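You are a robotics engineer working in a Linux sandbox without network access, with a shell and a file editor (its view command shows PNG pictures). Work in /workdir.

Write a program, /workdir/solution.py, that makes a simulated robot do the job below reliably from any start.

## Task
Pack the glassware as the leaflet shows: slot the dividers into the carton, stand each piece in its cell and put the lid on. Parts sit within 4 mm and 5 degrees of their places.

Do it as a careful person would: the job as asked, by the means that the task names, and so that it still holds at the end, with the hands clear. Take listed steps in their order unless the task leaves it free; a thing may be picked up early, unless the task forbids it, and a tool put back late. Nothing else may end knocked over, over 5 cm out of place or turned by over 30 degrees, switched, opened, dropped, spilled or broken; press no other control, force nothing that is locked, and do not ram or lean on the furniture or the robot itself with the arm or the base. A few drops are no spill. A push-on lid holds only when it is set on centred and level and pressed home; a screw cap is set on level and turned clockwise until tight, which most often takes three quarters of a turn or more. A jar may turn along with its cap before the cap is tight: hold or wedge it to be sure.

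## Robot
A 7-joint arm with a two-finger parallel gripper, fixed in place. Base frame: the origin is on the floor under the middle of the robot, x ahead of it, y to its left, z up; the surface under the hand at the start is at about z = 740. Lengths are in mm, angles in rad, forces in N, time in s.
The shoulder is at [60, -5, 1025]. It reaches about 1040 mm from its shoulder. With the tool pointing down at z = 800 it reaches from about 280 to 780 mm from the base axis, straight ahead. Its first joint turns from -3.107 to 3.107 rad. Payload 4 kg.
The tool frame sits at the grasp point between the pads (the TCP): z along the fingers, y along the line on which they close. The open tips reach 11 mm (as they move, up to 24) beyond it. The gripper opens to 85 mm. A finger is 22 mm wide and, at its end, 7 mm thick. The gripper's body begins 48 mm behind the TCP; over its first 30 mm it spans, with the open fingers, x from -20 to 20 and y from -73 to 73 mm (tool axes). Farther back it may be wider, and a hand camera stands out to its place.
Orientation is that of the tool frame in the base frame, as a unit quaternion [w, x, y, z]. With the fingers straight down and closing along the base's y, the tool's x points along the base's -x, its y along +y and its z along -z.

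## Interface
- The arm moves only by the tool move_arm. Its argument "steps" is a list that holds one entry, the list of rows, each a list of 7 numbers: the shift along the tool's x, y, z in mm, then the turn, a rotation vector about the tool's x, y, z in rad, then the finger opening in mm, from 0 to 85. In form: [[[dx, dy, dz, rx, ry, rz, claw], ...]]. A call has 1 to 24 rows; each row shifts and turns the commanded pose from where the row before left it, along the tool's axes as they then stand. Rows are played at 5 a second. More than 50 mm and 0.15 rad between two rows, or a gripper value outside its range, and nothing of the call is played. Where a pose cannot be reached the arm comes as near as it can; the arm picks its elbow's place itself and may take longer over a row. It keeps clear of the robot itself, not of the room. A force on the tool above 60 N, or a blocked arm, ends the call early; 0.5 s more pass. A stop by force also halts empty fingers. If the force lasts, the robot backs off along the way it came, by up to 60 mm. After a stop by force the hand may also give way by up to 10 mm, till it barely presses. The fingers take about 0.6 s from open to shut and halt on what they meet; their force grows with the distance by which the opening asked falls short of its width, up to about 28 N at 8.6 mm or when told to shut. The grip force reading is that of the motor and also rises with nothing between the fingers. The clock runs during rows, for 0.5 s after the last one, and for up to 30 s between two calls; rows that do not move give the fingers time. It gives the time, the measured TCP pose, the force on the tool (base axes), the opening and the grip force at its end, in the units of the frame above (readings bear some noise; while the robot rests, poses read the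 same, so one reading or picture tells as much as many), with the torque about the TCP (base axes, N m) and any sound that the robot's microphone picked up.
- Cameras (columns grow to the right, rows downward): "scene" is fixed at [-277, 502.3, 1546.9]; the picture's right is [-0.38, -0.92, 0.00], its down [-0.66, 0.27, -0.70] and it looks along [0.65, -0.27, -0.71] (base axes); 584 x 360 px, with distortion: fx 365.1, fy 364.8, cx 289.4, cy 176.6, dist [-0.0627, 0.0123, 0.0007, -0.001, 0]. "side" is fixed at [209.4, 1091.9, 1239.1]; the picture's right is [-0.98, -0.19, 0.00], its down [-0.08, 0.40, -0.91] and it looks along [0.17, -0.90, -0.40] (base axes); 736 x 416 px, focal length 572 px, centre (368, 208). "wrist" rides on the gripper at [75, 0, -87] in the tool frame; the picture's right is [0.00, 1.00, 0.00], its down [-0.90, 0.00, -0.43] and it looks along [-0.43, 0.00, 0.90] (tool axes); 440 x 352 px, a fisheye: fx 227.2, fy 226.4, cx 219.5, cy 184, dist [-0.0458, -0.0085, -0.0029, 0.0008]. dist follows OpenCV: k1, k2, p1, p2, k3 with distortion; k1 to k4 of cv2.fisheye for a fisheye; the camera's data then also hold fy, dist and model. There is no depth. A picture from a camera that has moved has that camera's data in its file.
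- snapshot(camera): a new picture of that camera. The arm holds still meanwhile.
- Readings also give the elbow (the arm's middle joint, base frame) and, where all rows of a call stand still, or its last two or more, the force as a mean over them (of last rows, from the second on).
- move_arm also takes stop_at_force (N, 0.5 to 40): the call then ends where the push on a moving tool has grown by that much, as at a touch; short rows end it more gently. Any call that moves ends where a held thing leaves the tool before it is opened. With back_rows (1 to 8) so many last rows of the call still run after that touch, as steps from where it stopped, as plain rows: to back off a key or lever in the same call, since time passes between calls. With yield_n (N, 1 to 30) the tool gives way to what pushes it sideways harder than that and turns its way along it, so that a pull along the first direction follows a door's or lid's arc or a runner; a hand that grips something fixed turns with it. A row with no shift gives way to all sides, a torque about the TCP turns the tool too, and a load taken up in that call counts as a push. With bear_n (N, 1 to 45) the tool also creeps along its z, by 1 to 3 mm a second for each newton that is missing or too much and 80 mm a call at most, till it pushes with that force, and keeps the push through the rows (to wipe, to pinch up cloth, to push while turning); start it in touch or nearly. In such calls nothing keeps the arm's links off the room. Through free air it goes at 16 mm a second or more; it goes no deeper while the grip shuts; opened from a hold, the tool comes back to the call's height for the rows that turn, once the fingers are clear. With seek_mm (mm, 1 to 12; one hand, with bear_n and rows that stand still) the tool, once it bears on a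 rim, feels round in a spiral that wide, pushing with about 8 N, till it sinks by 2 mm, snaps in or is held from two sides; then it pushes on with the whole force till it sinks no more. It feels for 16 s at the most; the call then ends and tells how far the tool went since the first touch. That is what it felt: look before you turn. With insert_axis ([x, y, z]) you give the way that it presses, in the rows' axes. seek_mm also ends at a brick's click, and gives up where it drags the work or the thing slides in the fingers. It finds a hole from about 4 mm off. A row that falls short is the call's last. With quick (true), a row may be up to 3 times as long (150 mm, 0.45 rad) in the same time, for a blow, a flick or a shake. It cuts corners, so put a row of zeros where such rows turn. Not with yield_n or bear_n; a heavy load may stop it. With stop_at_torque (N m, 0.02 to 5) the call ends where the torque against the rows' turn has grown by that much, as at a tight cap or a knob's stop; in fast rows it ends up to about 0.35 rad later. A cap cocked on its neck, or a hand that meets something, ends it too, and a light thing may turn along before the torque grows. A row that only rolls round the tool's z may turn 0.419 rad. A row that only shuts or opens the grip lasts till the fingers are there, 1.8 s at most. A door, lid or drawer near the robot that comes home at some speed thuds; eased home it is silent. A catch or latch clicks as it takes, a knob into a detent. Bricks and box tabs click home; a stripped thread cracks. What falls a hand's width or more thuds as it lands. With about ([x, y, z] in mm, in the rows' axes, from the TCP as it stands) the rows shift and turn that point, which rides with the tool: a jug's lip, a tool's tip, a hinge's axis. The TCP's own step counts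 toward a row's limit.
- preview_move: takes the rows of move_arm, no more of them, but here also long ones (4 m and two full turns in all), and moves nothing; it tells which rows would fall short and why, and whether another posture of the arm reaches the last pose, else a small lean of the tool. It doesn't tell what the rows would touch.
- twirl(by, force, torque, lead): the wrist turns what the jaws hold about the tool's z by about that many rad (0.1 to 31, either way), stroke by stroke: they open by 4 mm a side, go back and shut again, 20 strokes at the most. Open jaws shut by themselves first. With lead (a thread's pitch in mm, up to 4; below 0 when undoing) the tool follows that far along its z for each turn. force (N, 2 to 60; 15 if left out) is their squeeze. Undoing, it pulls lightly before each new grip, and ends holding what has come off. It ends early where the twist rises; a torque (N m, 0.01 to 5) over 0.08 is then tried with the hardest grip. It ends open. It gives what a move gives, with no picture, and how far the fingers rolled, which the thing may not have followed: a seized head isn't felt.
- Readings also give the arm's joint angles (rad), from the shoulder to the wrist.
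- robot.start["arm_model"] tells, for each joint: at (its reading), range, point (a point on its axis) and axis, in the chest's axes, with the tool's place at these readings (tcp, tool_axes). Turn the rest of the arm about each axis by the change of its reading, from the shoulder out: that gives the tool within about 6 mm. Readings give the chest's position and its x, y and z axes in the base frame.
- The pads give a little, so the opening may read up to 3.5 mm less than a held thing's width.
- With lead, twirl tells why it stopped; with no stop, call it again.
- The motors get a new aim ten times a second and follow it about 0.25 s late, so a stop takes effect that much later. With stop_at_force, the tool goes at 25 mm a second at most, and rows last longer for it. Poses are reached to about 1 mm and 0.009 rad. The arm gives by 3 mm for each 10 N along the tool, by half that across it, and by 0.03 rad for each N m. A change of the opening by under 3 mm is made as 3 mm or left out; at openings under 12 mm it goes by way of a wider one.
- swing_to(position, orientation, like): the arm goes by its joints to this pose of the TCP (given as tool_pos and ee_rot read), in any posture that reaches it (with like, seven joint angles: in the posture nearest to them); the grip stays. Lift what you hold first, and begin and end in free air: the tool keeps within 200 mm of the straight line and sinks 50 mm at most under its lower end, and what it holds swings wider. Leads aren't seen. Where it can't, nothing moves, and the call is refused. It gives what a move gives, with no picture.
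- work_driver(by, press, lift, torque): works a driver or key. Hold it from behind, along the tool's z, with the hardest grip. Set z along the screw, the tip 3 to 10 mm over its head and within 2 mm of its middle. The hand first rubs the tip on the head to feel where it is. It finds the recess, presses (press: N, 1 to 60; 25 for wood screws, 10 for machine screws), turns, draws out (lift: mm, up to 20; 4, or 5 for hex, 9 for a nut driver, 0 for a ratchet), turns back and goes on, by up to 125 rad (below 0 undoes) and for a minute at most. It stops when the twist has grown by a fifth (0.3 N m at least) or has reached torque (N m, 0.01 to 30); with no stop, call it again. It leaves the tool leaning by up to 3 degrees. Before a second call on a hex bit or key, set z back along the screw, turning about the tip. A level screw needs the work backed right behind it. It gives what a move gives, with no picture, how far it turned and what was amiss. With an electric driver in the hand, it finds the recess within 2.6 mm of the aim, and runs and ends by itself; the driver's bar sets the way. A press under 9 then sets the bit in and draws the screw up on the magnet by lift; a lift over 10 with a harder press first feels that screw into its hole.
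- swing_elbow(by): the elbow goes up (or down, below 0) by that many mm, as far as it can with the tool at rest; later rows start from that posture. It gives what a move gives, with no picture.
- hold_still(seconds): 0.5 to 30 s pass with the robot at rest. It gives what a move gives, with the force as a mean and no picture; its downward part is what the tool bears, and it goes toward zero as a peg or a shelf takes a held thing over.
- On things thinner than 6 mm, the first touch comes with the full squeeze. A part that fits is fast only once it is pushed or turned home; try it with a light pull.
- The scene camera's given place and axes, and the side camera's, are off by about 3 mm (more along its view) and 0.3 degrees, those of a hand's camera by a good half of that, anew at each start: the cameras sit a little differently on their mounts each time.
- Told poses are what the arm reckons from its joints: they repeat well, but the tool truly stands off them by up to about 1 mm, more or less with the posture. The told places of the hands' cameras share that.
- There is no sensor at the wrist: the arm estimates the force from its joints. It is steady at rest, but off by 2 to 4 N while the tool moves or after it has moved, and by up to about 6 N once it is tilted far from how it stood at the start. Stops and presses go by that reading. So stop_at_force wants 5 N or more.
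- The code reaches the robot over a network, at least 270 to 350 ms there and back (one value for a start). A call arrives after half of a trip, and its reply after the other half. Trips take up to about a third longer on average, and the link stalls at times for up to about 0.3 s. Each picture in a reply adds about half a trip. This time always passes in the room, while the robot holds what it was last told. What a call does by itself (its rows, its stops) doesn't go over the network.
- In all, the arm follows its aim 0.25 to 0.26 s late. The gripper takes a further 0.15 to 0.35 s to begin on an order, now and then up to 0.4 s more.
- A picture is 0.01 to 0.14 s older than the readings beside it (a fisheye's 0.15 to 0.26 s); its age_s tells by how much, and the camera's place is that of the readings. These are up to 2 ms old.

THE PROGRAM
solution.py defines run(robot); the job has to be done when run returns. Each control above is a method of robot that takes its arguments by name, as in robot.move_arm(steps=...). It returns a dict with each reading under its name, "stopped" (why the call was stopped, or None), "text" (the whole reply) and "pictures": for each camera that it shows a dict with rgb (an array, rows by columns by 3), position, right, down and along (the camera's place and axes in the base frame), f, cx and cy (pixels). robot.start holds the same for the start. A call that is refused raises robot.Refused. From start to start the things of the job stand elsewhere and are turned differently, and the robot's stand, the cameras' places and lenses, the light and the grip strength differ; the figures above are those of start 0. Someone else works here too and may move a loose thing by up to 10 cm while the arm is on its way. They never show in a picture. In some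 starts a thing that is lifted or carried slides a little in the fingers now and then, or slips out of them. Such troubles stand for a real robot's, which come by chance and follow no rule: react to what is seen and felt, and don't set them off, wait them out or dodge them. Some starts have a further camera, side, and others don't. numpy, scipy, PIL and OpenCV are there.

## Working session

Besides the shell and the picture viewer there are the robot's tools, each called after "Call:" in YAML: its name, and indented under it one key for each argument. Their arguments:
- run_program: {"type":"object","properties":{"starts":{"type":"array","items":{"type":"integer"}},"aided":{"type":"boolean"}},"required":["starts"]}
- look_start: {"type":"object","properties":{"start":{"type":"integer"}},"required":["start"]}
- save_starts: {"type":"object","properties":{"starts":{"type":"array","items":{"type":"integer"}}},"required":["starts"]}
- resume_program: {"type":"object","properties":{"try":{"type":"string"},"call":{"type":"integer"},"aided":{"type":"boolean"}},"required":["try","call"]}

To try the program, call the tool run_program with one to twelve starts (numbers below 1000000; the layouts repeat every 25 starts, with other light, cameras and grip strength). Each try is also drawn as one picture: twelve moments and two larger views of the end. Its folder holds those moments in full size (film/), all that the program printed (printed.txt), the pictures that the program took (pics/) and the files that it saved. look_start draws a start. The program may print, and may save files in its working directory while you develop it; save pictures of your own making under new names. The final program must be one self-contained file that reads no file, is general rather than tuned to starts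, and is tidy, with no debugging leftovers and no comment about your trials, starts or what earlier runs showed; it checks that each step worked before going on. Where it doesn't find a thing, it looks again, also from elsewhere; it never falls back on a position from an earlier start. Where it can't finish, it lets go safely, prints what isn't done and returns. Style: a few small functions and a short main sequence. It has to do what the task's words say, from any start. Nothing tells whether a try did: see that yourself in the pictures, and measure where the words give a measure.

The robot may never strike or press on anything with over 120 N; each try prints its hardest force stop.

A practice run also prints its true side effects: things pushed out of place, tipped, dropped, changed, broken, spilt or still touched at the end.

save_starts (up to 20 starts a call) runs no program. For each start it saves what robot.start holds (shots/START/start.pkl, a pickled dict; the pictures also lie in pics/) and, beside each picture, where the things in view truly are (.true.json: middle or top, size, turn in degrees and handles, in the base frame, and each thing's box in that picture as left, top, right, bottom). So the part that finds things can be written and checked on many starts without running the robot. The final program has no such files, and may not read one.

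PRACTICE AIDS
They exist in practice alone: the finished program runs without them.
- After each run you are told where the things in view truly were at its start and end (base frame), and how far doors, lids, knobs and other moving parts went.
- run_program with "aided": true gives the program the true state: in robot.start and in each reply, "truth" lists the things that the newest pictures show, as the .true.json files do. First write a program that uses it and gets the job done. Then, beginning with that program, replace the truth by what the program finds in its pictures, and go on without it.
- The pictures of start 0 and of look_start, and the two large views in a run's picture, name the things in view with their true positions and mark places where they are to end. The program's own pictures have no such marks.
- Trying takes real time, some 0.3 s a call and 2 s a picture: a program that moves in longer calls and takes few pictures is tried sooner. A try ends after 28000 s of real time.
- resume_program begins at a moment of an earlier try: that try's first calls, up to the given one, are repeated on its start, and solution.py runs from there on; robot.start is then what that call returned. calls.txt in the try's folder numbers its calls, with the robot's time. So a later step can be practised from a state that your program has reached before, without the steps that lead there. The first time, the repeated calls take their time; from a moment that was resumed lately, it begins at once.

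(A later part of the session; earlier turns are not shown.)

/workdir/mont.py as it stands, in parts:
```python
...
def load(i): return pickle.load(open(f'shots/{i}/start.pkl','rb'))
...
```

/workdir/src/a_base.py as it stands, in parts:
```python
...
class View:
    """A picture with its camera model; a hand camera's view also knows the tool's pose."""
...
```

```bash
cd /workdir && ls -la && cat src/a_base.py
```

```text
total 112
drwxr-xr-x  8 agent agent 4096 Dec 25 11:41 .
drwxr-xr-x 22 root  root  4096 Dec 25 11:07 ..
-rw-r--r--  1 agent agent 1893 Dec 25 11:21 arm.py
-rw-r--r--  1 agent agent  196 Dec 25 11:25 dm0.pkl
-rw-r--r--  1 agent agent 1814 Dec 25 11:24 fitlib.py
-rw-r--r--  1 agent agent 4119 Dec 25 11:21 geo.py
-rw-r--r--  1 agent agent  485 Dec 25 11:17 k.py
-rw-r--r--  1 agent agent  764 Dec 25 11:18 m.py
-rw-r--r--  1 agent agent  885 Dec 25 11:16 mont.py
drwxr-xr-x  2 agent agent 4096 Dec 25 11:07 pics
drwxr-xr-x  8 agent agent 4096 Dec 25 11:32 runs
drwxr-xr-x 42 agent agent 4096 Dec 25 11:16 shots
-rw-r--r--  1 agent agent 7258 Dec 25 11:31 solution.py
drwxr-xr-x  2 agent agent 4096 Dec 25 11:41 src
drwxr-xr-x  3 agent agent 4096 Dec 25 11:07 start0
-rw-r--r--  1 agent agent  636 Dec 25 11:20 t1.py
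-rw-r--r--  1 agent agent  315 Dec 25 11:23 t2.py
-rw-r--r--  1 agent agent  208 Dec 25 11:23 t3.py
-rw-r--r--  1 agent agent  410 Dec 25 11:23 t4.py
-rw-r--r--  1 agent agent 1036 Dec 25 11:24 t5.py
-rw-r--r--  1 agent agent 2180 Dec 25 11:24 t6.py
-rw-r--r--  1 agent agent 1290 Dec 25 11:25 t7.py
-rw-r--r--  1 agent agent  798 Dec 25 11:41 t8.py
-rw-r--r--  1 agent agent  766 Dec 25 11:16 tr.py
drwxr-xr-x  2 agent agent 4096 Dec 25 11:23 v
-rw-r--r--  1 agent agent 1246 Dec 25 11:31 x.py
"""Packs the glassware: dividers into the carton, each piece into its cell, the lid on top.

Poses are 4x4 matrices in mm. The kit frame has its origin under the middle of the carton,
x along the carton, y away from the divider racks, and z as in the base frame.
"""
import itertools
from dataclasses import dataclass

import cv2
import numpy as np
from numpy.linalg import inv, norm
from scipy.ndimage import gaussian_filter1d, map_coordinates
from scipy.optimize import least_squares
from scipy.spatial.transform import Rotation

# Measures of the kit (mm).
TABLE_Z, TRAY_Z, FLOOR_Z, RIM_Z = 740.0, 754.0, 757.0, 807.0
PITCH, INNER, WALL = 57.0, (112.5, 84.0), 9.0
STRIP_HEIGHT = 56.0
RACKS = [(235.0, 0, -150), (235.0, 0, -190), (178.0, 285, -130), (178.0, 285, -165), (178.0, 285, -200)]


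class Trouble(Exception):
    """A step could not be done."""


# ---------------------------------------------------------------- geometry

def pose(at=(0, 0, 0), turn=(0, 0, 0)):
    """The pose with this position and rotation vector."""
    m = np.eye(4)
    m[:3, :3], m[:3, 3] = Rotation.from_rotvec(turn).as_matrix(), at
    return m


def flat(x, y, z=0.0, yaw=0.0):
    return pose((x, y, z), (0, 0, yaw))


def downward(at, yaw, lean=0.0):
    """A tool pose with the fingers down and the camera on the side of yaw, leaning that way."""
    return flat(*at, yaw) @ pose(turn=(np.pi, 0, 0)) @ pose(turn=(0, lean, 0))


def raised(m, by):
    return pose((0, 0, by)) @ m


def carry(m, points):
    return np.asarray(points, float) @ m[:3, :3].T + m[:3, 3]


def turn_of(m):
    return Rotation.from_matrix(m[:3, :3]).as_rotvec()


def yaw_of(m):
    return np.arctan2(m[1, 0], m[0, 0])


def unit(v):
    return v / (norm(v, axis=-1, keepdims=True) + 1e-9)


def tip_reach(opening):
    """How far the finger tips reach beyond the TCP; they swing on links of 57 mm."""
    return 0.92 * np.sqrt(57.15 ** 2 - (opening / 2 - 4.9) ** 2) - 28.6


def box_points(low, high, step=1e3):
    axes = [np.linspace(a, b, 2 + int(abs(b - a) / step)) for a, b in zip(low, high)]
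    return np.stack(np.meshgrid(*axes), -1).reshape(-1, 3)


# ---------------------------------------------------------------- pictures

class View:
    """A picture with its camera model; a hand camera's view also knows the tool's pose."""

    def __init__(self, picture, fix=np.eye(4), mount=None, opening=85.0):
        self.cam, self.rgb = picture, picture["rgb"].astype(np.float32)
        self.told = np.eye(4)
        self.told[:3] = np.column_stack([picture[k] for k in ("right", "down", "along", "position")])
        self.pose = self.told @ fix
        self.light = self.rgb @ np.float32([0.6, 0.4, 0.0])
        self.mask = np.zeros(self.light.shape, np.uint8)
        self.mask[3:-3, 3:-3] = 1
        if mount is not None:
            self.tool = self.told @ inv(mount)
            self.hide_hand(opening)

    def hide_hand(self, opening):
        rows, columns = np.indices(self.mask.shape)
        self.mask[np.hypot(columns - self.cam["cx"], rows - self.cam["cy"]) > 0.95 * self.cam["f"]] = 0
        half, tip = opening / 2, tip_reach(opening)
        finger = box_points((-12, half - 0.5, tip - 45), (12, half + 11, tip + 1))
        links = np.vstack([box_points((-20, half - 2, tip - 44), (20, half + 30, tip - 40)),
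                           box_points((-20, 4, -70), (20, 90, -62))])
        for part, side in itertools.product((finger, links), (1, -1)):
            corners = self.project(carry(self.tool, part * (1, side, 1)))
            cv2.fillConvexPoly(self.mask, cv2.convexHull(corners.astype(np.int32)), 0)
        self.mask[int(0.88 * len(self.mask)):] = 0

    def project(self, points):
        """Pixels of points of the base frame."""
        x, y, z = np.moveaxis((points - self.pose[:3, 3]) @ self.pose[:3, :3], -1, 0)
        k = self.cam.get("dist", np.zeros(5))
        if self.cam.get("model") == "fisheye":
            r = np.hypot(x, y) + 1e-9
            t = np.minimum(np.arctan2(r, z), 1.5)
            scale = t * np.polyval([*k[3::-1], 1], t * t) / r
            a, b = x * scale, y * scale
        else:
            a, b = x / np.maximum(z, 1), y / np.maximum(z, 1)
            r2 = np.minimum(a * a + b * b, 2)
            scale = np.polyval([k[4], k[1], k[0], 1], r2)
            a, b = (a * scale + 2 * k[2] * a * b + k[3] * (r2 + 2 * a * a),
                    b * scale + 2 * k[3] * a * b + k[2] * (r2 + 2 * b * b))
        f = self.cam["f"]
        return np.stack([self.cam["cx"] + f * a, self.cam["cy"] + self.cam.get("fy", f) * b], -1)

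    def sample(self, image, points):
        """The image's values at a 2-d array of points, and whether each is in sight."""
        pixels = self.project(points).astype(np.float32)
        return (cv2.remap(image, pixels, None, cv2.INTER_LINEAR),
                cv2.remap(self.mask, pixels, None, cv2.INTER_NEAREST))


def plan_grid(centre, half, step, z):
    """A square of points on a level plane, along the axes of the pose centre."""
    x, y = np.meshgrid(*[np.arange(-half, half + step / 2, step)] * 2)
    points = carry(centre, np.dstack([x, y, 0 * x]))
    points[..., 2] = z
    return points


def bright_lines(view, grid, step):
    """How much each point of the grid stands out as a narrow bright line."""
    light, seen = view.sample(view.light, grid)
    light = np.log(light + 15)
    ridge = cv2.GaussianBlur(light, (0, 0), 2 / step) - cv2.GaussianBlur(light, (0, 0), 7 / step)
    return np.clip(ridge, -0.08, 0.08) * cv2.erode(seen, np.ones((5, 5)))


def search_lines(views, lines, centre, half, step, z, yaws):
    """The pose within half of centre at which a level figure of bright lines fits best, and its score."""
    rim = int((norm(lines, axis=-1).max() + 20) / step)
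    grid = plan_grid(centre, half + rim * step, step, z)
    ridges = sum(bright_lines(v, grid, step) for v in views) / len(views)
    best = (None, -np.inf)
    for yaw in yaws:
        figure = np.zeros((2 * rim + 1,) * 2, np.float32)
        ends = (np.asarray(lines) @ flat(0, 0, yaw=yaw)[:2, :2].T / step + rim) * 16
        cv2.polylines(figure, ends.round().astype(np.int32), False, 1, shift=4)
        figure = cv2.GaussianBlur(figure / figure.sum(), (0, 0), 2 / step)
        figure -= cv2.GaussianBlur(figure, (0, 0), 7 / step)
        _, score, _, (column, row) = cv2.minMaxLoc(cv2.matchTemplate(ridges, figure, cv2.TM_CCORR))
        if score > best[1]:
            best = flat(*grid[row + rim, column + rim, :2], yaw=yaw_of(centre) + yaw), score
    return best


def kit_lines():
    x, y = np.add(INNER, WALL / 2)
    rim = [((-x, s * y), (x, s * y)) for s in (1, -1)] + [((s * x, -y), (s * x, y)) for s in (1, -1)]
    return np.array(rim + [((x - length / 2, y), (x + length / 2, y)) for length, x, y in RACKS])
```

```bash
cd /workdir && cat geo.py arm.py fitlib.py t6.py
```

```text
import numpy as np, cv2
from scipy.spatial.transform import Rotation as Rot
from scipy.optimize import least_squares
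def Rq(q): return Rot.from_quat([q[1],q[2],q[3],q[0]]).as_matrix()
def qR(R):
    q=Rot.from_matrix(R).as_quat(); return [float(q[3]),float(q[0]),float(q[1]),float(q[2])]
def project(cam,P):
    P=np.asarray(P,float); d=P-cam['position']
    x,y,z=d@cam['right'],d@cam['down'],d@cam['along']
    k=cam.get('dist'); m=cam.get('model')
    if m=='fisheye':
        r=np.hypot(x,y)+1e-9; t=np.arctan2(r,z); t2=t*t
        s=t*(1+t2*(k[0]+t2*(k[1]+t2*(k[2]+t2*k[3]))))/r
        a,b=x*s,y*s
    else:
        z=np.maximum(z,1); a,b=x/z,y/z
        if k is not None:
            r2=np.minimum(a*a+b*b,2); s=1+r2*(k[0]+r2*(k[1]+r2*k[4]))
            a,b=a*s+2*k[2]*a*b+k[3]*(r2+2*a*a),b*s+k[2]*(r2+2*b*b)+2*k[3]*a*b
    return np.stack([cam['cx']+cam['f']*a,cam['cy']+cam.get('fy',cam['f'])*b],-1)
def ray(cam,px):
    px=np.asarray(px,float); a=(px[...,0]-cam['cx'])/cam['f']; b=(px[...,1]-cam['cy'])/cam.get('fy',cam['f'])
    k=cam.get('dist'); m=cam.get('model')
    if m=='fisheye':
        r=np.hypot(a,b)+1e-9; t=r.copy()
        for _ in range(12):
            t2=t*t; t=r/(1+t2*(k[0]+t2*(k[1]+t2*(k[2]+t2*k[3]))))
        x,y,z=a/r*np.sin(t),b/r*np.sin(t),np.cos(t)
    else:
        x,y=a,b
        if k is not None:
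            for _ in range(12):
                r2=x*x+y*y; s=1+r2*(k[0]+r2*(k[1]+r2*k[4]))
                x,y=(a-2*k[2]*x*y-k[3]*(r2+2*x*x))/s,(b-k[2]*(r2+2*y*y)-2*k[3]*x*y)/s
        z=np.ones_like(x)
    d=x[...,None]*cam['right']+y[...,None]*cam['down']+z[...,None]*cam['along']
    return d/np.linalg.norm(d,axis=-1,keepdims=True)
def warp(cam,P):
    q=project(cam,P).astype(np.float32)
    return cv2.remap(cam['rgb'],q[...,0],q[...,1],cv2.INTER_CUBIC)
def kitframe(o,yaw):
    a=np.radians(yaw); u=np.array([np.cos(a),np.sin(a),0]); v=np.array([-u[1],u[0],0]); o=np.array([o[0],o[1],0.])
    return lambda U,V,Z: o+np.asarray(U,float)[...,None]*u+np.asarray(V,float)[...,None]*v+np.asarray(Z,float)[...,None]*np.array([0,0,1.])
def ortho(cam,K,u0,u1,v0,v1,z,s=1.,grid=0):
    U,V=np.meshgrid(np.arange(u0,u1,1/s),np.arange(v1,v0,-1/s))
    im=warp(cam,K(U,V,z+0*U))[:,:,::-1].copy()
    if grid:
        for g in range(int(np.ceil(u0/grid))*grid,u1,grid):
            x=int(round((g-u0)*s)); cv2.line(im,(x,0),(x,8),(0,255,255)); cv2.putText(im,str(g),(x-10,20),0,0.35,(0,255,255))
            for h in range(int(np.ceil(v0/grid))*grid,v1,grid): cv2.circle(im,(x,int(round((v1-h)*s))),1,(255,255,0),-1)
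        for g in range(int(np.ceil(v0/grid))*grid,v1,grid):
            y=int(round((v1-g)*s)); cv2.line(im,(0,y),(8,y),(0,255,255)); cv2.putText(im,str(g),(10,y+3),0,0.35,(0,255,255))
    return im
class Kin:
    def __init__(s,start):
        m=start['arm_model']; c=np.array(start['chest position'])
        s.q0=np.array(m['at']); s.pt=np.array(m['point'])+c; s.ax=np.array(m['axis']); s.ax/=np.linalg.norm(s.ax,axis=1)[:,None]
        s.lim=np.array(m['range']); s.p0=np.array(m['tcp'])+c; s.R0=Rq(start['ee_rot'])
    def fk(s,q):
        R=np.eye(3);t=np.zeros(3);A=[];P=[]
        for i,Ri in enumerate(Rot.from_rotvec(s.ax*(q-s.q0)[:,None]).as_matrix()):
            A.append(R@s.ax[i]);P.append(R@s.pt[i]+t)
            t=t+R@(s.pt[i]-Ri@s.pt[i]);R=R@Ri
        p=R@s.p0+t;A=np.array(A);P=np.array(P)
        return p,R@s.R0,np.vstack([np.cross(A,p-P).T,300*A.T])
    def ik(s,p,R,q=None):
        b=np.arctan2(p[1]-s.pt[0][1],p[0]-s.pt[0][0])
        if q is None:
            y=np.arctan2(R[1,1],R[0,1])-np.pi/2
            q=np.array([b,0.7,0,1.3,0,1.1,(y-b)%(2*np.pi)-np.pi])
        for _ in range(60):
            q=np.clip(q,s.lim[:,0]+.05,s.lim[:,1]-.05)
            pp,RR,J=s.fk(q); e=np.r_[p-pp,300*Rot.from_matrix(R@RR.T).as_rotvec()]
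            if np.linalg.norm(e)<.3: break
            d=J.T@np.linalg.solve(J@J.T+100*np.eye(6),e)
            q=q+d*min(1,.3/np.abs(d).max())
        return q,np.linalg.norm(e)
def down(yaw,tilt=0):
    R=Rot.from_euler('z',yaw).as_matrix()@np.diag([-1.,1,-1])
    return R@Rot.from_euler('y',tilt).as_matrix()
import pickle
class Arm:
    def __init__(s,robot):
        s.r=robot; s.last=robot.start; s.g=85; s.log=[]; s.k=Kin(robot.start) if 'arm_model' in robot.start else None
        s.sync()
    def sync(s): s.p=np.array(s.last['tool_pos']); s.R=Rq(s.last['ee_rot'])
    def rep(s,tag,p,R):
        l=s.last
        print(tag,'t',l['time'],'err',np.round(np.array(l['tool_pos'])-p,1),np.round(Rot.from_matrix(R.T@Rq(l['ee_rot'])).as_rotvec(),4),'F',l['wrist_force'],'M',l['moment'],'w',l['grip_width'],l['grip_force'],'q',l['joint angles'],l['stopped'] or '',[x for x in l['text'].split('\n') if not x.startswith(('time','tool_pos','ee_rot','wrist_f','moment','grip_','joint','elbow','chest'))])
    def swing(s,p,R):
        q,e=s.k.ik(np.array(p,float),R)
        try: s.last=s.r.swing_to(position=[float(x) for x in p],orientation=qR(R),like=[float(x) for x in q])
        except s.r.Refused as ex: print('refused',ex,q,e); return False
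        s.p=np.array(p,float);s.R=R; s.rep('swing',p,R); print('   like',q.round(2),round(e,1)); return True
    def go(s,p,R,g=None,step=45,**k):
        if g is not None: s.g=g
        p=np.array(p,float)
        rv=Rot.from_matrix(s.R.T@R).as_rotvec()
        n=int(max(1,np.ceil(np.linalg.norm(p-s.p)/step),np.ceil(np.linalg.norm(rv)/0.14)))
        rows=[];Rc=s.R
        for i in range(n):
            rows.append([*(Rc.T@(p-s.p)/n),*(rv/n),s.g]); Rc=Rc@Rot.from_rotvec(rv/n).as_matrix()
        for i in range(0,n,24):
            s.last=s.r.move_arm(steps=[[[float(x) for x in r] for r in rows[i:i+24]]],**k)
        s.p=p;s.R=R; s.rep('go',p,R)
    def snap(s,c='wrist'):
        r=s.r.snapshot(camera=c); pic=dict(r['pictures'][c]); pic['tool_pos']=s.last['tool_pos'];pic['ee_rot']=s.last['ee_rot'];pic['q']=s.last['joint angles'];pic['truth']=r.get('truth'); s.log.append(pic); return pic
    def save(s): pickle.dump(s.log,open('log.pkl','wb'))
from geo import *
from scipy.ndimage import map_coordinates,gaussian_filter1d,gaussian_filter
def seg(a,b,n,kind,side=(0,0,0)):
    a=np.array(a,float);b=np.array(b,float);t=(np.arange(n)+.5)/n
    return np.c_[a+t[:,None]*(b-a),np.tile((b-a)/np.linalg.norm(b-a),(n,1)),np.tile(side,(n,1)),np.full(n,kind)]
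def pose(M,x,y,z,yaw):
    R=Rot.from_euler('z',yaw).as_matrix(); return np.c_[M[:,:3]@R.T+[x,y,z],M[:,3:6]@R.T,M[:,6:9]@R.T,M[:,9]]
def fix(c,Rt,dm,dv=np.zeros(6)):
    c=dict(c); Rc=np.c_[c['right'],c['down'],c['along']]
    Rc=Rot.from_rotvec(Rt@dm[3:6]+dv[3:]).as_matrix()@Rc
    c['position']=c['position']+Rt@dm[:3]+dv[:3]; c['right'],c['down'],c['along']=Rc.T
    return c
MASK=np.ones((352,440),np.uint8)
for sg in (1,-1):
    cv2.fillPoly(MASK,[np.array([[220+sg*x,y] for x,y in [(0,310),(62,310),(86,290),(70,275),(66,245),(70,210),(92,210),(122,255),(165,258),(220,352),(0,352)]])],0)
yy,xx=np.mgrid[:352,:440]; MASK[np.hypot(xx-219.5,yy-184)>216]=0; MASK[:3]=0
def match(c,g,M,reach):
    P=M[:,:3]; q=project(c,P); t=project(c,P+M[:,3:6])-q; tl=np.linalg.norm(t,axis=1); t/=tl[:,None]+1e-9
    n=np.c_[-t[:,1],t[:,0]]; sd=((project(c,P+M[:,6:9])-q)*n).sum(1); n*=np.where(sd<0,-1,1)[:,None]
    s=np.arange(-reach-4,reach+4.01,.25)
    pr=np.mean([map_coordinates(g,(q[:,None]+s[None,:,None]*n[:,None]+k*t[:,None]).transpose(2,0,1)[::-1],order=1) for k in (-1,0,1)],0)
    r=np.where(M[:,9:10]==0,gaussian_filter1d(pr,5,order=2,axis=1)*25,gaussian_filter1d(pr,3,order=1,axis=1)*4)[:,15:-15]; s=s[15:-15]
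    i=np.argmax(r[:,1:-1],1)+1; a=np.arange(len(P)); l,m_,h=r[a,i-1],r[a,i],r[a,i+1]
    off=s[i]+.25*.5*(l-h)/np.minimum(l-2*m_+h,-1e-9)
    qi=np.clip(np.round(q).astype(int),0,[439,351])
    ok=(m_>=l)&(m_>=h)&(m_>2)&(MASK[qi[:,1],qi[:,0]]>0)&(tl>.15)
    return q+off[:,None]*n,n,ok,m_
from fitlib import *
import pickle,m
L=pickle.load(open('runs/005_start0/log.pkl','rb'))
V=[L[i] for i in (0,6,7,8,9,10,11,12,13,14,15,1,2,18)]
K=kitframe((388.9,148.5),-45)
def carton(pitch,hx,hy,w,H):
    S=[]
    for s in (1,-1):
        for k in (-1,0,1): S+=[seg((k*pitch,s*hy,-H+5),(k*pitch,s*hy,-3),8,0,(0,-s,0)),seg((k*pitch,s*(hy+1.5),0),(k*pitch,s*(hy+4),0),2,0,(0,0,1))]
        for k in (-.5,.5): S+=[seg((s*hx,k*pitch,-H+5),(s*hx,k*pitch,-3),8,0,(-s,0,0)),seg((s*(hx+1.5),k*pitch,0),(s*(hx+4),k*pitch,0),2,0,(0,0,1))]
        for k in range(4):
            a=(k-2)*57+8;S+=[seg((a,s*hy,0),(a+41,s*hy,0),4,1,(0,s,0)),seg((a,s*(hy+w),0),(a+41,s*(hy+w),0),4,1,(0,-s,0))]
        for k in range(3):
            a=(k-1.5)*57+8;S+=[seg((s*hx,a,0),(s*hx,a+41,0),4,1,(s,0,0)),seg((s*(hx+w),a,0),(s*(hx+w),a+41,0),4,1,(-s,0,0))]
    return np.vstack(S)
c0=K(-1,190,809)
x=np.r_[c0,-np.pi/4,57,112.5,84,9,50,np.zeros(6),np.zeros(6*len(V))]
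G=[v['rgb'].astype(float)@[.6,.4,0] for v in V]; RT=[Rq(v['ee_rot']) for v in V]
def model(x): return pose(carton(*x[4:9]),*x[:4])
def cams(x): return [fix(v,R,x[9:15],x[15+6*i:21+6*i]) for i,(v,R) in enumerate(zip(V,RT))]
for reach,sv in ((6,.01),(4,.01),(2.5,.01),(2,.5),(2,.5)):
    M=model(x); ms=[]
    for c,g in zip(cams(x),G):
        q,n,ok,_=match(c,g,M,reach); d=c['position']-M[:,:3]; d/=np.linalg.norm(d,axis=1)[:,None]
        ok&=(M[:,9]==1)|((d*M[:,6:9]).sum(1)>.15); ms.append((q,n,ok))
    def res(x):
        M=model(x)
        return np.concatenate([((project(c,M[ok,:3])-q[ok])*n[ok]).sum(1)/.3 for c,(q,n,ok) in zip(cams(x),ms)]+[x[9:15]/([3]*3+[.005]*3),x[15:]/np.tile([sv]*3+[sv*.002]*3,len(V)),[x[8]-50]])
    r=least_squares(res,x,loss='soft_l1',x_scale='jac',max_nfev=10); x=r.x
    d=x[:3]-K(0,0,0)
    print(reach,'uv',(d@(K(1,0,0)-K(0,0,0))).round(2),(d@(K(0,1,0)-K(0,0,0))).round(2),x[2].round(2),np.degrees(x[3]).round(2),x[4:9].round(2),x[9:12].round(2),x[12:15].round(4),np.median(abs(r.fun))*.3)
print(x[15:].reshape(-1,6).round(4)*[1,1,1,1000,1000,1000])
pickle.dump(x[9:15],open('dm0.pkl','wb'))
C=cams(x)
ims=[ortho(C[i],K,-130,130,85,295,x[2],3.4,10) for i in (3,5,8,13)]
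m.mont(ims,'v/a.png',2,1)
```

View /workdir/start0/pics/000_scene.png

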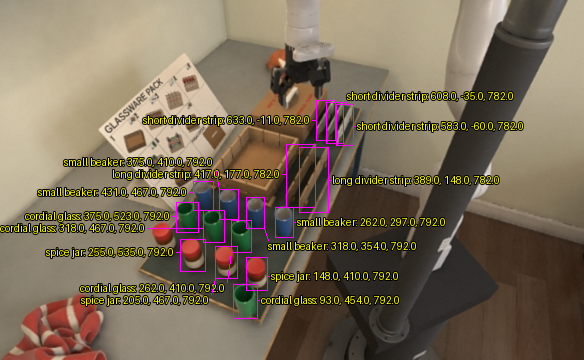

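```bash
cd /workdir && cat x.py t2.py m.py mont.py tr.py t8.py; ls runs runs/005_start0 runs/005_start0/pics | head -80; python3 -c "
import pickle
s=pickle.load(open('shots/0/start.pkl','rb'))
for k,v in s.items():
    if k!='pictures': print(k,repr(v)[:1500])
for k,v in s['pictures'].items(): print(k,{a:(b if a!='rgb' else b.shape) for a,b in v.items()})
"
```

```text
def run(robot):
    a=Arm(robot)
    K=kitframe((388.9,148.5),-45); K0=K(0,0,0); U=K(1,0,0)-K0; V=K(0,1,0)-K0
    T=lambda d,t=0: down(np.radians(-45+d+180),t)
    def rep(tag,p=None,R=None):
        l=a.last; d=np.array(l['tool_pos'])-K0; r=Rot.from_matrix(T(0).T@Rq(l['ee_rot'])).as_rotvec()
        print(tag,l['time'],np.round([d@U,d@V,d[2]],1),(r*1000).round(0),l['wrist_force'],l['moment'],l['grip_width'],l['grip_force'],l['stopped'] or '',[x for x in l['text'].split('\n') if not x.startswith(('time','tool_pos','ee_rot','wrist_f','moment','grip_','joint','elbow','chest'))])
    a.rep=rep
    a.swing(K(-1.7,40.5,900),T(0))
    a.go(K(-1.7,40.5,860),T(0),22); a.snap()
    a.go(K(-1.7,40.5,812),T(0),22,stop_at_force=8); a.snap('side')
    a.go(a.p,a.R,0); a.snap(); a.snap('side')
    a.go(K(-1.7,40.5,885),T(0)); a.snap(); a.snap('side')
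    a.go(K(-2.1,219,885),T(0))
    for dv in (0,-1.4,1.4,-.7,.7):
        a.go(K(-2.1,219+dv,868),T(0)); a.snap()
        a.go(K(-2.1,219+dv,856),T(0),step=1,stop_at_force=6); a.sync(); a.snap()
        a.go(a.p+[0,0,12],T(0))
    a.go(K(-2.1,220.5,868),T(0))
    a.last=robot.move_arm(steps=[[[0,0,0,0,0,0,0]]*5],bear_n=10,seek_mm=3); rep('seek'); a.sync(); a.snap(); a.snap('side')
    a.save()
import pickle,m,sys,cv2
L=pickle.load(open(sys.argv[1]+'/log.pkl','rb'))
idx=eval(sys.argv[2]); ims=[]
for i in idx:
    im=L[i]['rgb'][:,:,::-1].copy(); cv2.putText(im,str(i),(3,16),0,0.55,(0,255,255),1); ims.append(im)
m.mont(ims,sys.argv[5] if len(sys.argv)>5 else 'v/a.png',int(sys.argv[3]),float(sys.argv[4]))
import sys,cv2,numpy as np
def mont(files,out,cols=3,sc=1.4,rot=False):
    ims=[]
    for f in files:
        im=cv2.imread(f) if isinstance(f,str) else f
        if rot: im=im[::-1,::-1].copy()
        im=cv2.resize(im,None,fx=sc,fy=sc,interpolation=cv2.INTER_CUBIC)
        if isinstance(f,str): cv2.putText(im,f.split('/')[-1][:-4],(3,16),0,0.55,(0,255,255),1)
        ims.append(im)
    h=max(i.shape[0] for i in ims);w=max(i.shape[1] for i in ims)
    ims=[cv2.copyMakeBorder(i,0,h-i.shape[0],0,w-i.shape[1],0) for i in ims]
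    while len(ims)%cols: ims.append(ims[0]*0)
    cv2.imwrite(out,np.vstack([np.hstack(ims[k:k+cols]) for k in range(0,len(ims),cols)]))
if __name__=='__main__':
    mont(sys.argv[4:],sys.argv[1],int(sys.argv[2]),float(sys.argv[3]))
import pickle,cv2,numpy as np,sys
def load(i): return pickle.load(open(f'shots/{i}/start.pkl','rb'))
if __name__=='__main__':
    for g in range(0,25,9):
        ims=[]
        for i in range(g,g+9):
            s=load(i); im=s['pictures']['scene']['rgb'][:,:,::-1].copy()
            cv2.putText(im,str(i),(5,20),0,0.7,(0,255,255),2); ims.append(im)
        print({x.shape for x in ims})
        ims=[cv2.resize(x,(584,360)) for x in ims]
        cv2.imwrite(f'v/scene{g}.png',np.vstack([np.hstack(ims[k:k+3]) for k in (0,3,6)]))
    for i in range(40):
        s=load(i); print(i,list(s['pictures']),s['tool_pos'],s['ee_rot'],s['pictures']['scene']['position'],s['pictures']['scene']['f'],s['chest position'])
    s=load(0)
    for c in s['pictures']:
        cv2.imwrite(f'v/0_{c}.png',cv2.resize(s['pictures'][c]['rgb'][:,:,::-1],None,fx=2.6,fy=2.6,interpolation=cv2.INTER_CUBIC))
import json,glob,numpy as np
def truth(i):
    out=[]
    for f in glob.glob(f'shots/{i}/pics/*.true.json'):
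        for t in json.load(open(f))['things']:
            t.pop('box',None)
            if t not in out: out.append(t)
    return out
if __name__=='__main__':
  for i in range(40):
    T=truth(i)
    L=[t for t in T if t['name'].startswith('long')]
    print('==',i,len(T),L[0]['centre'],L[0]['yaw'],{t['name'] for t in T}-{'long divider strip','short divider strip','small beaker','cordial glass','spice jar'})
    for t in T:
        if t['tilt'] or abs(t['centre'][2]-(782 if 'strip' in t['name'] else 792))>1: print('    ',t['name'],t['centre'],t['size'],t['yaw'],t['tilt'],{k:v for k,v in t.items() if k not in ('name','centre','size','yaw','tilt')})
exec(open('src/a_base.py').read())
from mont import load
from tr import truth
import time,m
def tool(s):
    T=np.eye(4); q=s['ee_rot']; T[:3,:3]=Rotation.from_quat([*q[1:],q[0]]).as_matrix(); T[:3,3]=s['tool_pos']; return T
for i in range(40):
    s=load(i); t=[t for t in truth(i) if t['name'].startswith('long')][0]; K=flat(*t['centre'][:2],0,np.radians(t['yaw']))@flat(0,190)
    vs=View(s['pictures']['scene']); w=View(s['pictures']['wrist']); w=View(s['pictures']['wrist'],mount=inv(tool(s))@w.told)
    o=[]; t0=time.time()
    for V in ([vs],[vs,w]):
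        k,sc=search_lines(V,kit_lines(),np.eye(4),900,4,808,np.radians(np.arange(1,361,2.5)))
        o+=[round(norm(k[:2,3]-K[:2,3])),round(np.degrees(yaw_of(inv(K)@k))),round(sc,3),'|']
    print(i,*o,round(time.time()-t0,1),flush=True)
runs:
002_start1
004_start0
005_start0
006_start0
007_start0
008_start0

runs/005_start0:
calls.txt
film
film.png
log.pkl
pics
printed.txt
solution.py

runs/005_start0/pics:
000_scene.json
000_scene.png
000_side.json
000_side.png
000_wrist.json
000_wrist.png
003_wrist.json
003_wrist.png
005_wrist.json
005_wrist.png
008_wrist.json
008_wrist.png
010_wrist.json
010_wrist.png
012_wrist.json
012_wrist.png
015_wrist.json
015_wrist.png
018_wrist.json
018_wrist.png
020_wrist.json
020_wrist.png
022_wrist.json
022_wrist.png
025_wrist.json
025_wrist.png
027_wrist.json
027_wrist.png
029_wrist.json
029_wrist.png
032_wrist.json
032_wrist.png
034_wrist.json
034_wrist.png
037_wrist.json
037_wrist.png
040_wrist.json
040_wrist.png
042_wrist.json
042_wrist.png
045_wrist.json
045_wrist.png
047_wrist.json
047_wrist.png
050_wrist.json
050_wrist.png
052_wrist.json
052_wrist.png
055_wrist.json
055_wrist.png
057_wrist.json
057_wrist.png
060_wrist.json
060_wrist.png
062_wrist.json
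062_wrist.png
065_wrist.json
065_wrist.png
067_wrist.json
067_wrist.png
stopped None
text 'time: 0.0\ntool_pos: [421.1, 184.5, 1046.6]\nee_rot: [0.0, -0.001, 1.0, 0.0]\nwrist_force: [0.0, 0.0, 0.0]\nmoment: [0.0, 0.0, 0.0]\ngrip_width: 85.3\ngrip_force: 0.0\njoint angles: [0.002, 0.304, -0.63, 1.56, 0.182, 1.339, 2.491]\nelbow: [182.0, -5.9, 1428.1]\nchest position: [-0.1, 0.0, 1024.7]\nchest axes: [[1.0, 0.0, 0.0], [0.0, 1.0, 0.0], [0.0, 0.0, 1.0]]'
time 0.0
tool_pos [421.1, 184.5, 1046.6]
ee_rot [0.0, -0.001, 1.0, 0.0]
wrist_force [0.0, 0.0, 0.0]
moment [0.0, 0.0, 0.0]
grip_width 85.3
grip_force 0.0
joint angles [0.002, 0.304, -0.63, 1.56, 0.182, 1.339, 2.491]
elbow [182.0, -5.9, 1428.1]
chest position [-0.1, 0.0, 1024.7]
chest axes [[1.0, 0.0, 0.0], [0.0, 1.0, 0.0], [0.0, 0.0, 1.0]]
arm_model {'at': [0.00175, 0.30281, -0.63059, 1.5605, 0.18204, 1.33779, 2.48989], 'range': [[-3.05433, 3.05433], [-2.19911, 2.19911], [-3.05433, 3.05433], [0.03491, 2.53073], [-3.05433, 3.05433], [-2.04204, 2.04204], [-3.05433, 3.05433]], 'point': [[60.0, 0.0, -128.4], [60.0, -5.4, 0.0], [122.8, -11.6, 200.8], [181.9, -6.4, 402.7], [339.4, 121.9, 355.7], [421.2, 184.6, 331.2], [421.1, 184.7, 163.7]], 'axis': [[0.0, 0.0, 1.0], [-0.0017, 1.0, 0.0], [-0.2983, -0.0005, -0.9545], [-0.5641, 0.8067, 0.1759], [-0.7729, -0.5909, 0.2311], [-0.6074, 0.7944, -0.0002], [0.0001, 0.0003, 1.0]], 'slides': [False, False, False, False, False, False, False], 'tcp': [421.1, 184.7, 21.7], 'tool_axes': [[-1.0, -0.001, 0.0001], [-0.001, 1.0, -0.0003], [-0.0001, -0.0003, -1.0]]}
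scene {'position': array([-277. ,  502.3, 1546.9]), 'right': array([-0.3819, -0.9242,  0.    ]), 'down': array([-0.6595,  0.2726, -0.7005]), 'along': array([ 0.6474, -0.2676, -0.7136]), 'f': 365.1, 'cx': 289.4, 'cy': 176.6, 'fy': 364.8, 'dist': array([-0.0627,  0.0123,  0.0007, -0.001 ,  0.    ]), 'model': 'radial', 'age_s': 0.037, 'rgb': (360, 584, 3)}
wrist {'position': array([ 345. ,  186.3, 1132.4]), 'right': array([-2.4e-03,  1.0e+00, -1.0e-04]), 'down': array([0.9024, 0.0022, 0.4308]), 'along': array([ 4.308e-01,  9.000e-04, -9.024e-01]), 'f': 227.2, 'cx': 219.5, 'cy': 184.0, 'fy': 226.4, 'dist': array([-0.0458, -0.0085, -0.0029,  0.0008]), 'model': 'fisheye', 'age_s': 0.204, 'rgb': (352, 440, 3)}
side {'position': array([ 209.4, 1091.9, 1239.1]), 'right': array([-0.9818, -0.1899,  0.    ]), 'down': array([-0.0768,  0.3972, -0.9145]), 'along': array([ 0.1737, -0.8979, -0.4045]), 'f': 571.5, 'cx': 368.0, 'cy': 208.0, 'age_s': 0.04, 'rgb': (416, 736, 3)}
```

```bash
cd /workdir && python3 t2.py 005 "[0,1,2,3,4,5,6,7,8,9,10,11]" 4 1 2>&1 | tail -3
```

```text
    L=pickle.load(open(sys.argv[1]+'/log.pkl','rb'))
                  ~~~~^^^^^^^^^^^^^^^^^^^^^^^^^^^^^
FileNotFoundError: [Errno 2] No such file or directory: '005/log.pkl'
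```

```bash
cd /workdir && python3 t2.py runs/005_start0 "list(range(0,27,2))+[25,23]" 4 1 2>&1 | tail -3
```

```text
(no output)
```

View /workdir/v/a.png

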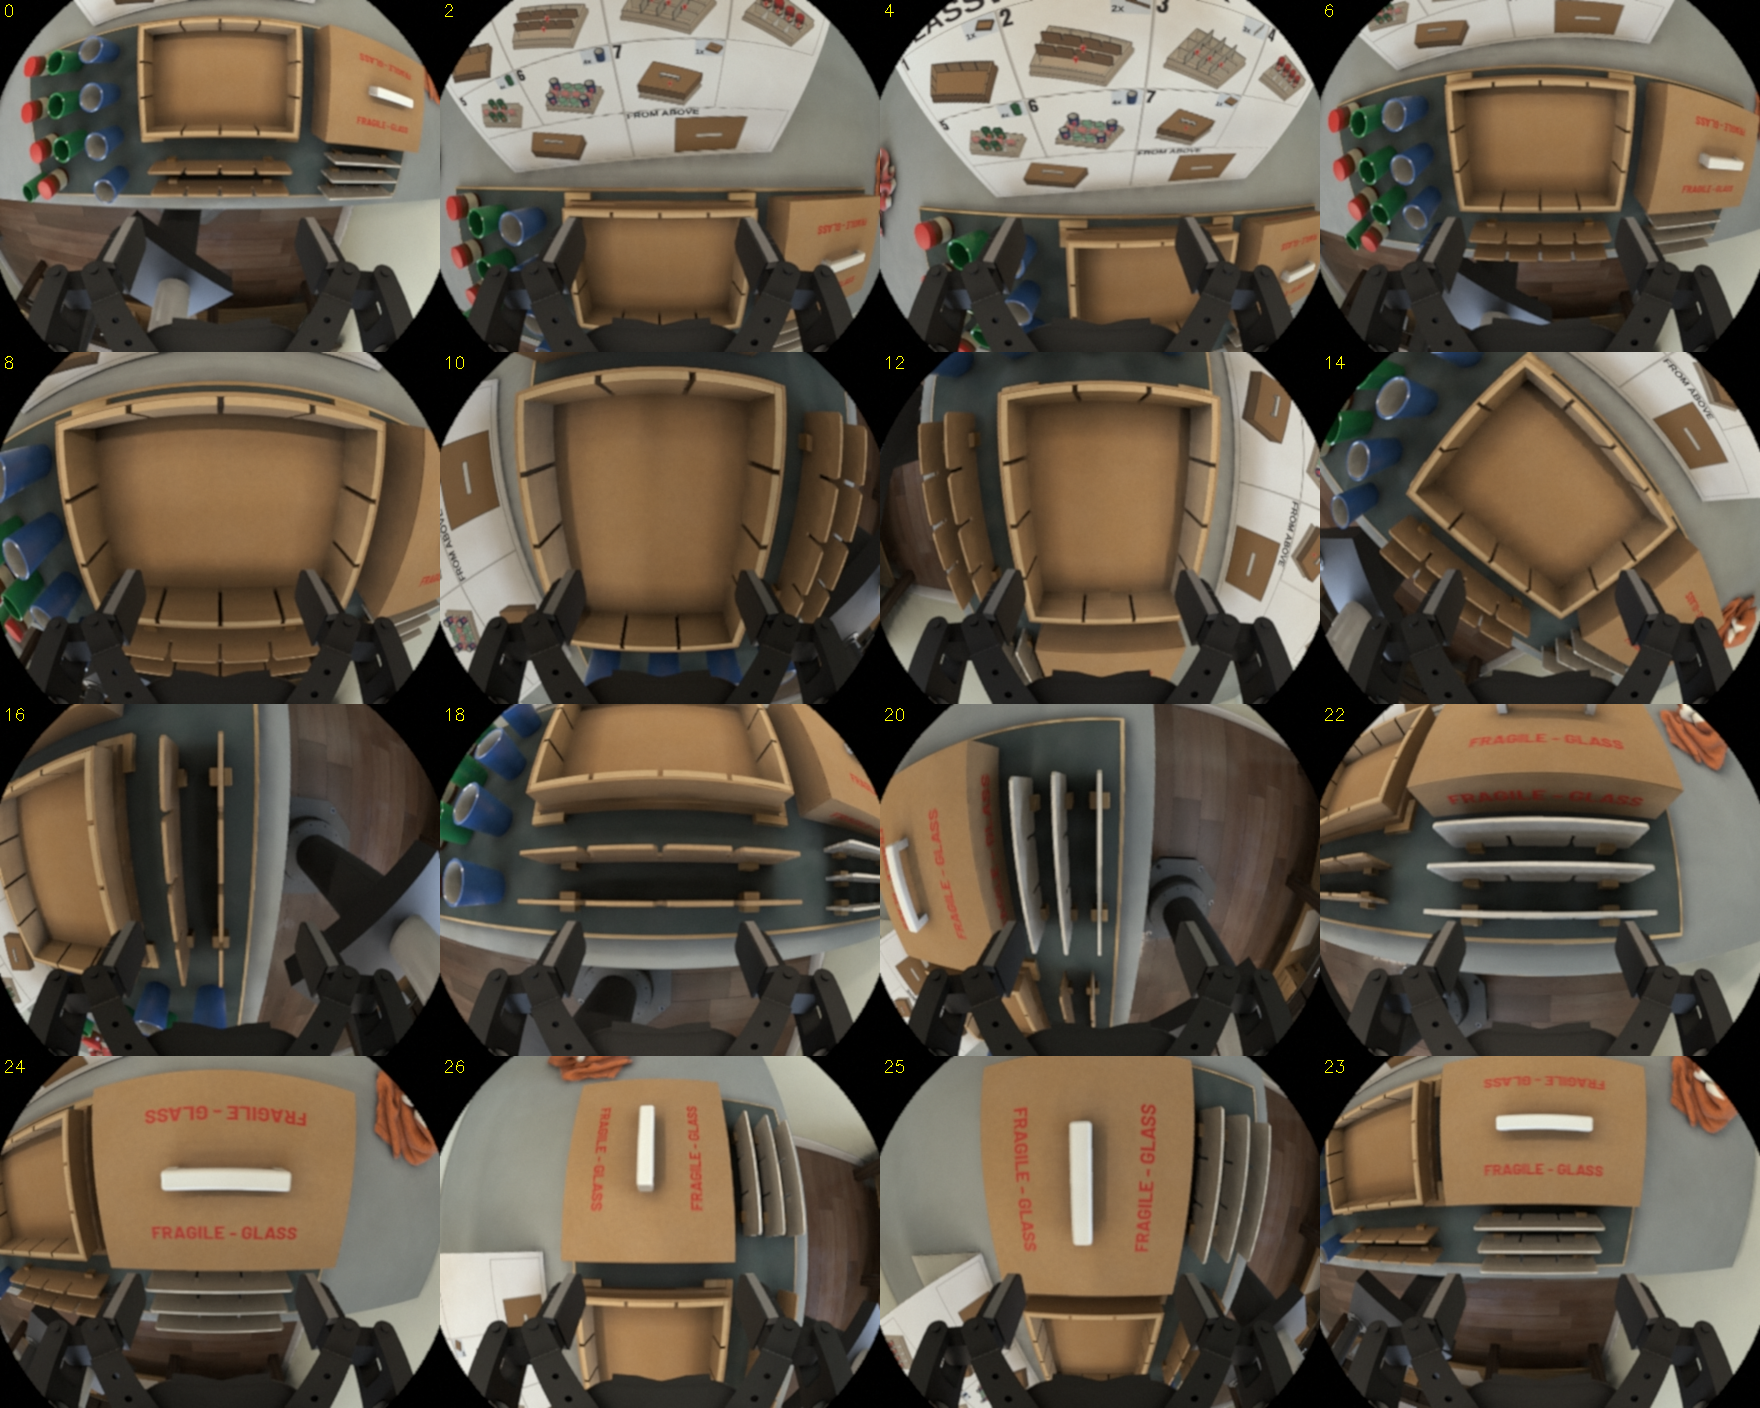

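```bash
cd /workdir && cat > t9.py <<'E'
exec(open('src/a_base.py').read())
from mont import load
import pickle
print(pickle.load(open('dm0.pkl','rb')))
for i in range(0,40,4):
    s=load(i); m=s['arm_model']; T=np.eye(4); T[:3,:3]=np.array(m['tool_axes']).T; T[:3,3]=np.add(m['tcp'],s['chest position'])
    M=inv(T)@View(s['pictures']['wrist']).told
    print(i,M[:3,3].round(1),M[:3,2].round(4),M[:3,0].round(4),s['tool_pos'],s['chest position'],np.abs(np.array(s['chest axes'])-np.eye(3)).max(),s['pictures']['wrist']['f'],s['pictures']['wrist']['rgb'].shape,s['joint angles'])
E
python3 t9.py
```

```text
[-1.06358766e+00 -1.25610536e-01  1.96910930e+00  1.98771293e-03
  3.90397890e-04 -1.42357911e-03]
0 [ 76.    1.7 -86. ] [-4.309e-01  7.000e-04  9.024e-01] [ 1.4e-03  1.0e+00 -2.0e-04] [421.1, 184.5, 1046.6] [-0.1, 0.0, 1024.7] 0.0 227.2 (352, 440, 3) [0.002, 0.304, -0.63, 1.56, 0.182, 1.339, 2.491]
4 [ 75.    1.5 -86.2] [-0.4304 -0.0011  0.9027] [-1.7e-03  1.0e+00  4.0e-04] [441.4, 130.3, 1062.3] [0.0, 0.0, 1024.9] 0.0 227.2 (352, 440, 3) [-0.424, 0.421, -1.117, 1.52, 0.384, 1.438, 2.438]
8 [ 76.1   1.4 -85.9] [-4.304e-01  6.000e-04  9.027e-01] [ 1.3e-03  1.0e+00 -1.0e-04] [302.9, 302.3, 1088.8] [-0.1, -0.1, 1024.9] 0.0 227.2 (352, 440, 3) [0.862, 0.183, -0.033, 1.517, 0.007, 1.442, 2.244]
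12 [ 76.1   0.1 -86.5] [-0.4304  0.0021  0.9026] [ 4.0e-04  1.0e+00 -2.2e-03] [-120.9, 356.6, 1036.8] [0.0, 0.1, 1024.8] 0.0004 227.2 (352, 440, 3) [1.346, 0.382, -0.977, 1.595, 0.323, 1.337, 0.775]
16 [ 75.7  -1.7 -85.7] [-0.43   -0.0015  0.9028] [-0.0015  1.      0.001 ] [316.9, 350.8, 1011.6] [-0.1, -0.0, 1024.8] 0.0 227.2 (352, 440, 3) [0.932, 0.332, -0.007, 1.567, 0.002, 1.243, 2.204]
20 [ 75.5  -1.6 -85.9] [-0.4302 -0.0011  0.9028] [-3.0e-04  1.0e+00  1.1e-03] [442.0, 264.0, 1085.5] [0.0, 0.2, 1024.9] 0.0 227.2 (352, 440, 3) [0.442, 0.382, -0.25, 1.269, 0.093, 1.503, 2.461]
24 [ 73.4   0.  -86. ] [-0.4294  0.0013  0.9031] [-3.0e-04  1.0e+00 -1.4e-03] [530.7, -116.5, 1023.7] [0.1, -0.1, 1024.8] 0.0004 227.2 (352, 440, 3) [0.169, 0.485, 0.675, 1.382, -0.302, 1.379, -2.634]
28 [ 74.3   1.4 -86. ] [-4.320e-01  8.000e-04  9.019e-01] [ 4.e-04  1.e+00 -6.e-04] [270.7, 371.7, 1077.7] [-0.1, 0.1, 1024.9] 0.0 227.2 (352, 440, 3) [1.026, 0.279, -0.035, 1.426, 0.009, 1.436, 2.08]
32 [ 74.   -0.3 -86.2] [-4.303e-01  7.000e-04  9.027e-01] [-0.e+00  1.e+00 -7.e-04] [423.0, 34.1, 1087.3] [0.0, -0.0, 1024.9] 0.0004 227.2 (352, 440, 3) [2.166, -0.597, 1.407, 1.616, 0.588, 1.623, 2.384]
36 [ 73.9   1.  -86.4] [-4.313e-01  7.000e-04  9.021e-01] [2.e-03 1.e+00 2.e-04] [191.4, 417.9, 1040.6] [0.0, -0.2, 1024.9] 0.0 227.2 (352, 440, 3) [1.25, 0.321, -0.014, 1.487, 0.002, 1.333, 1.874]
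```

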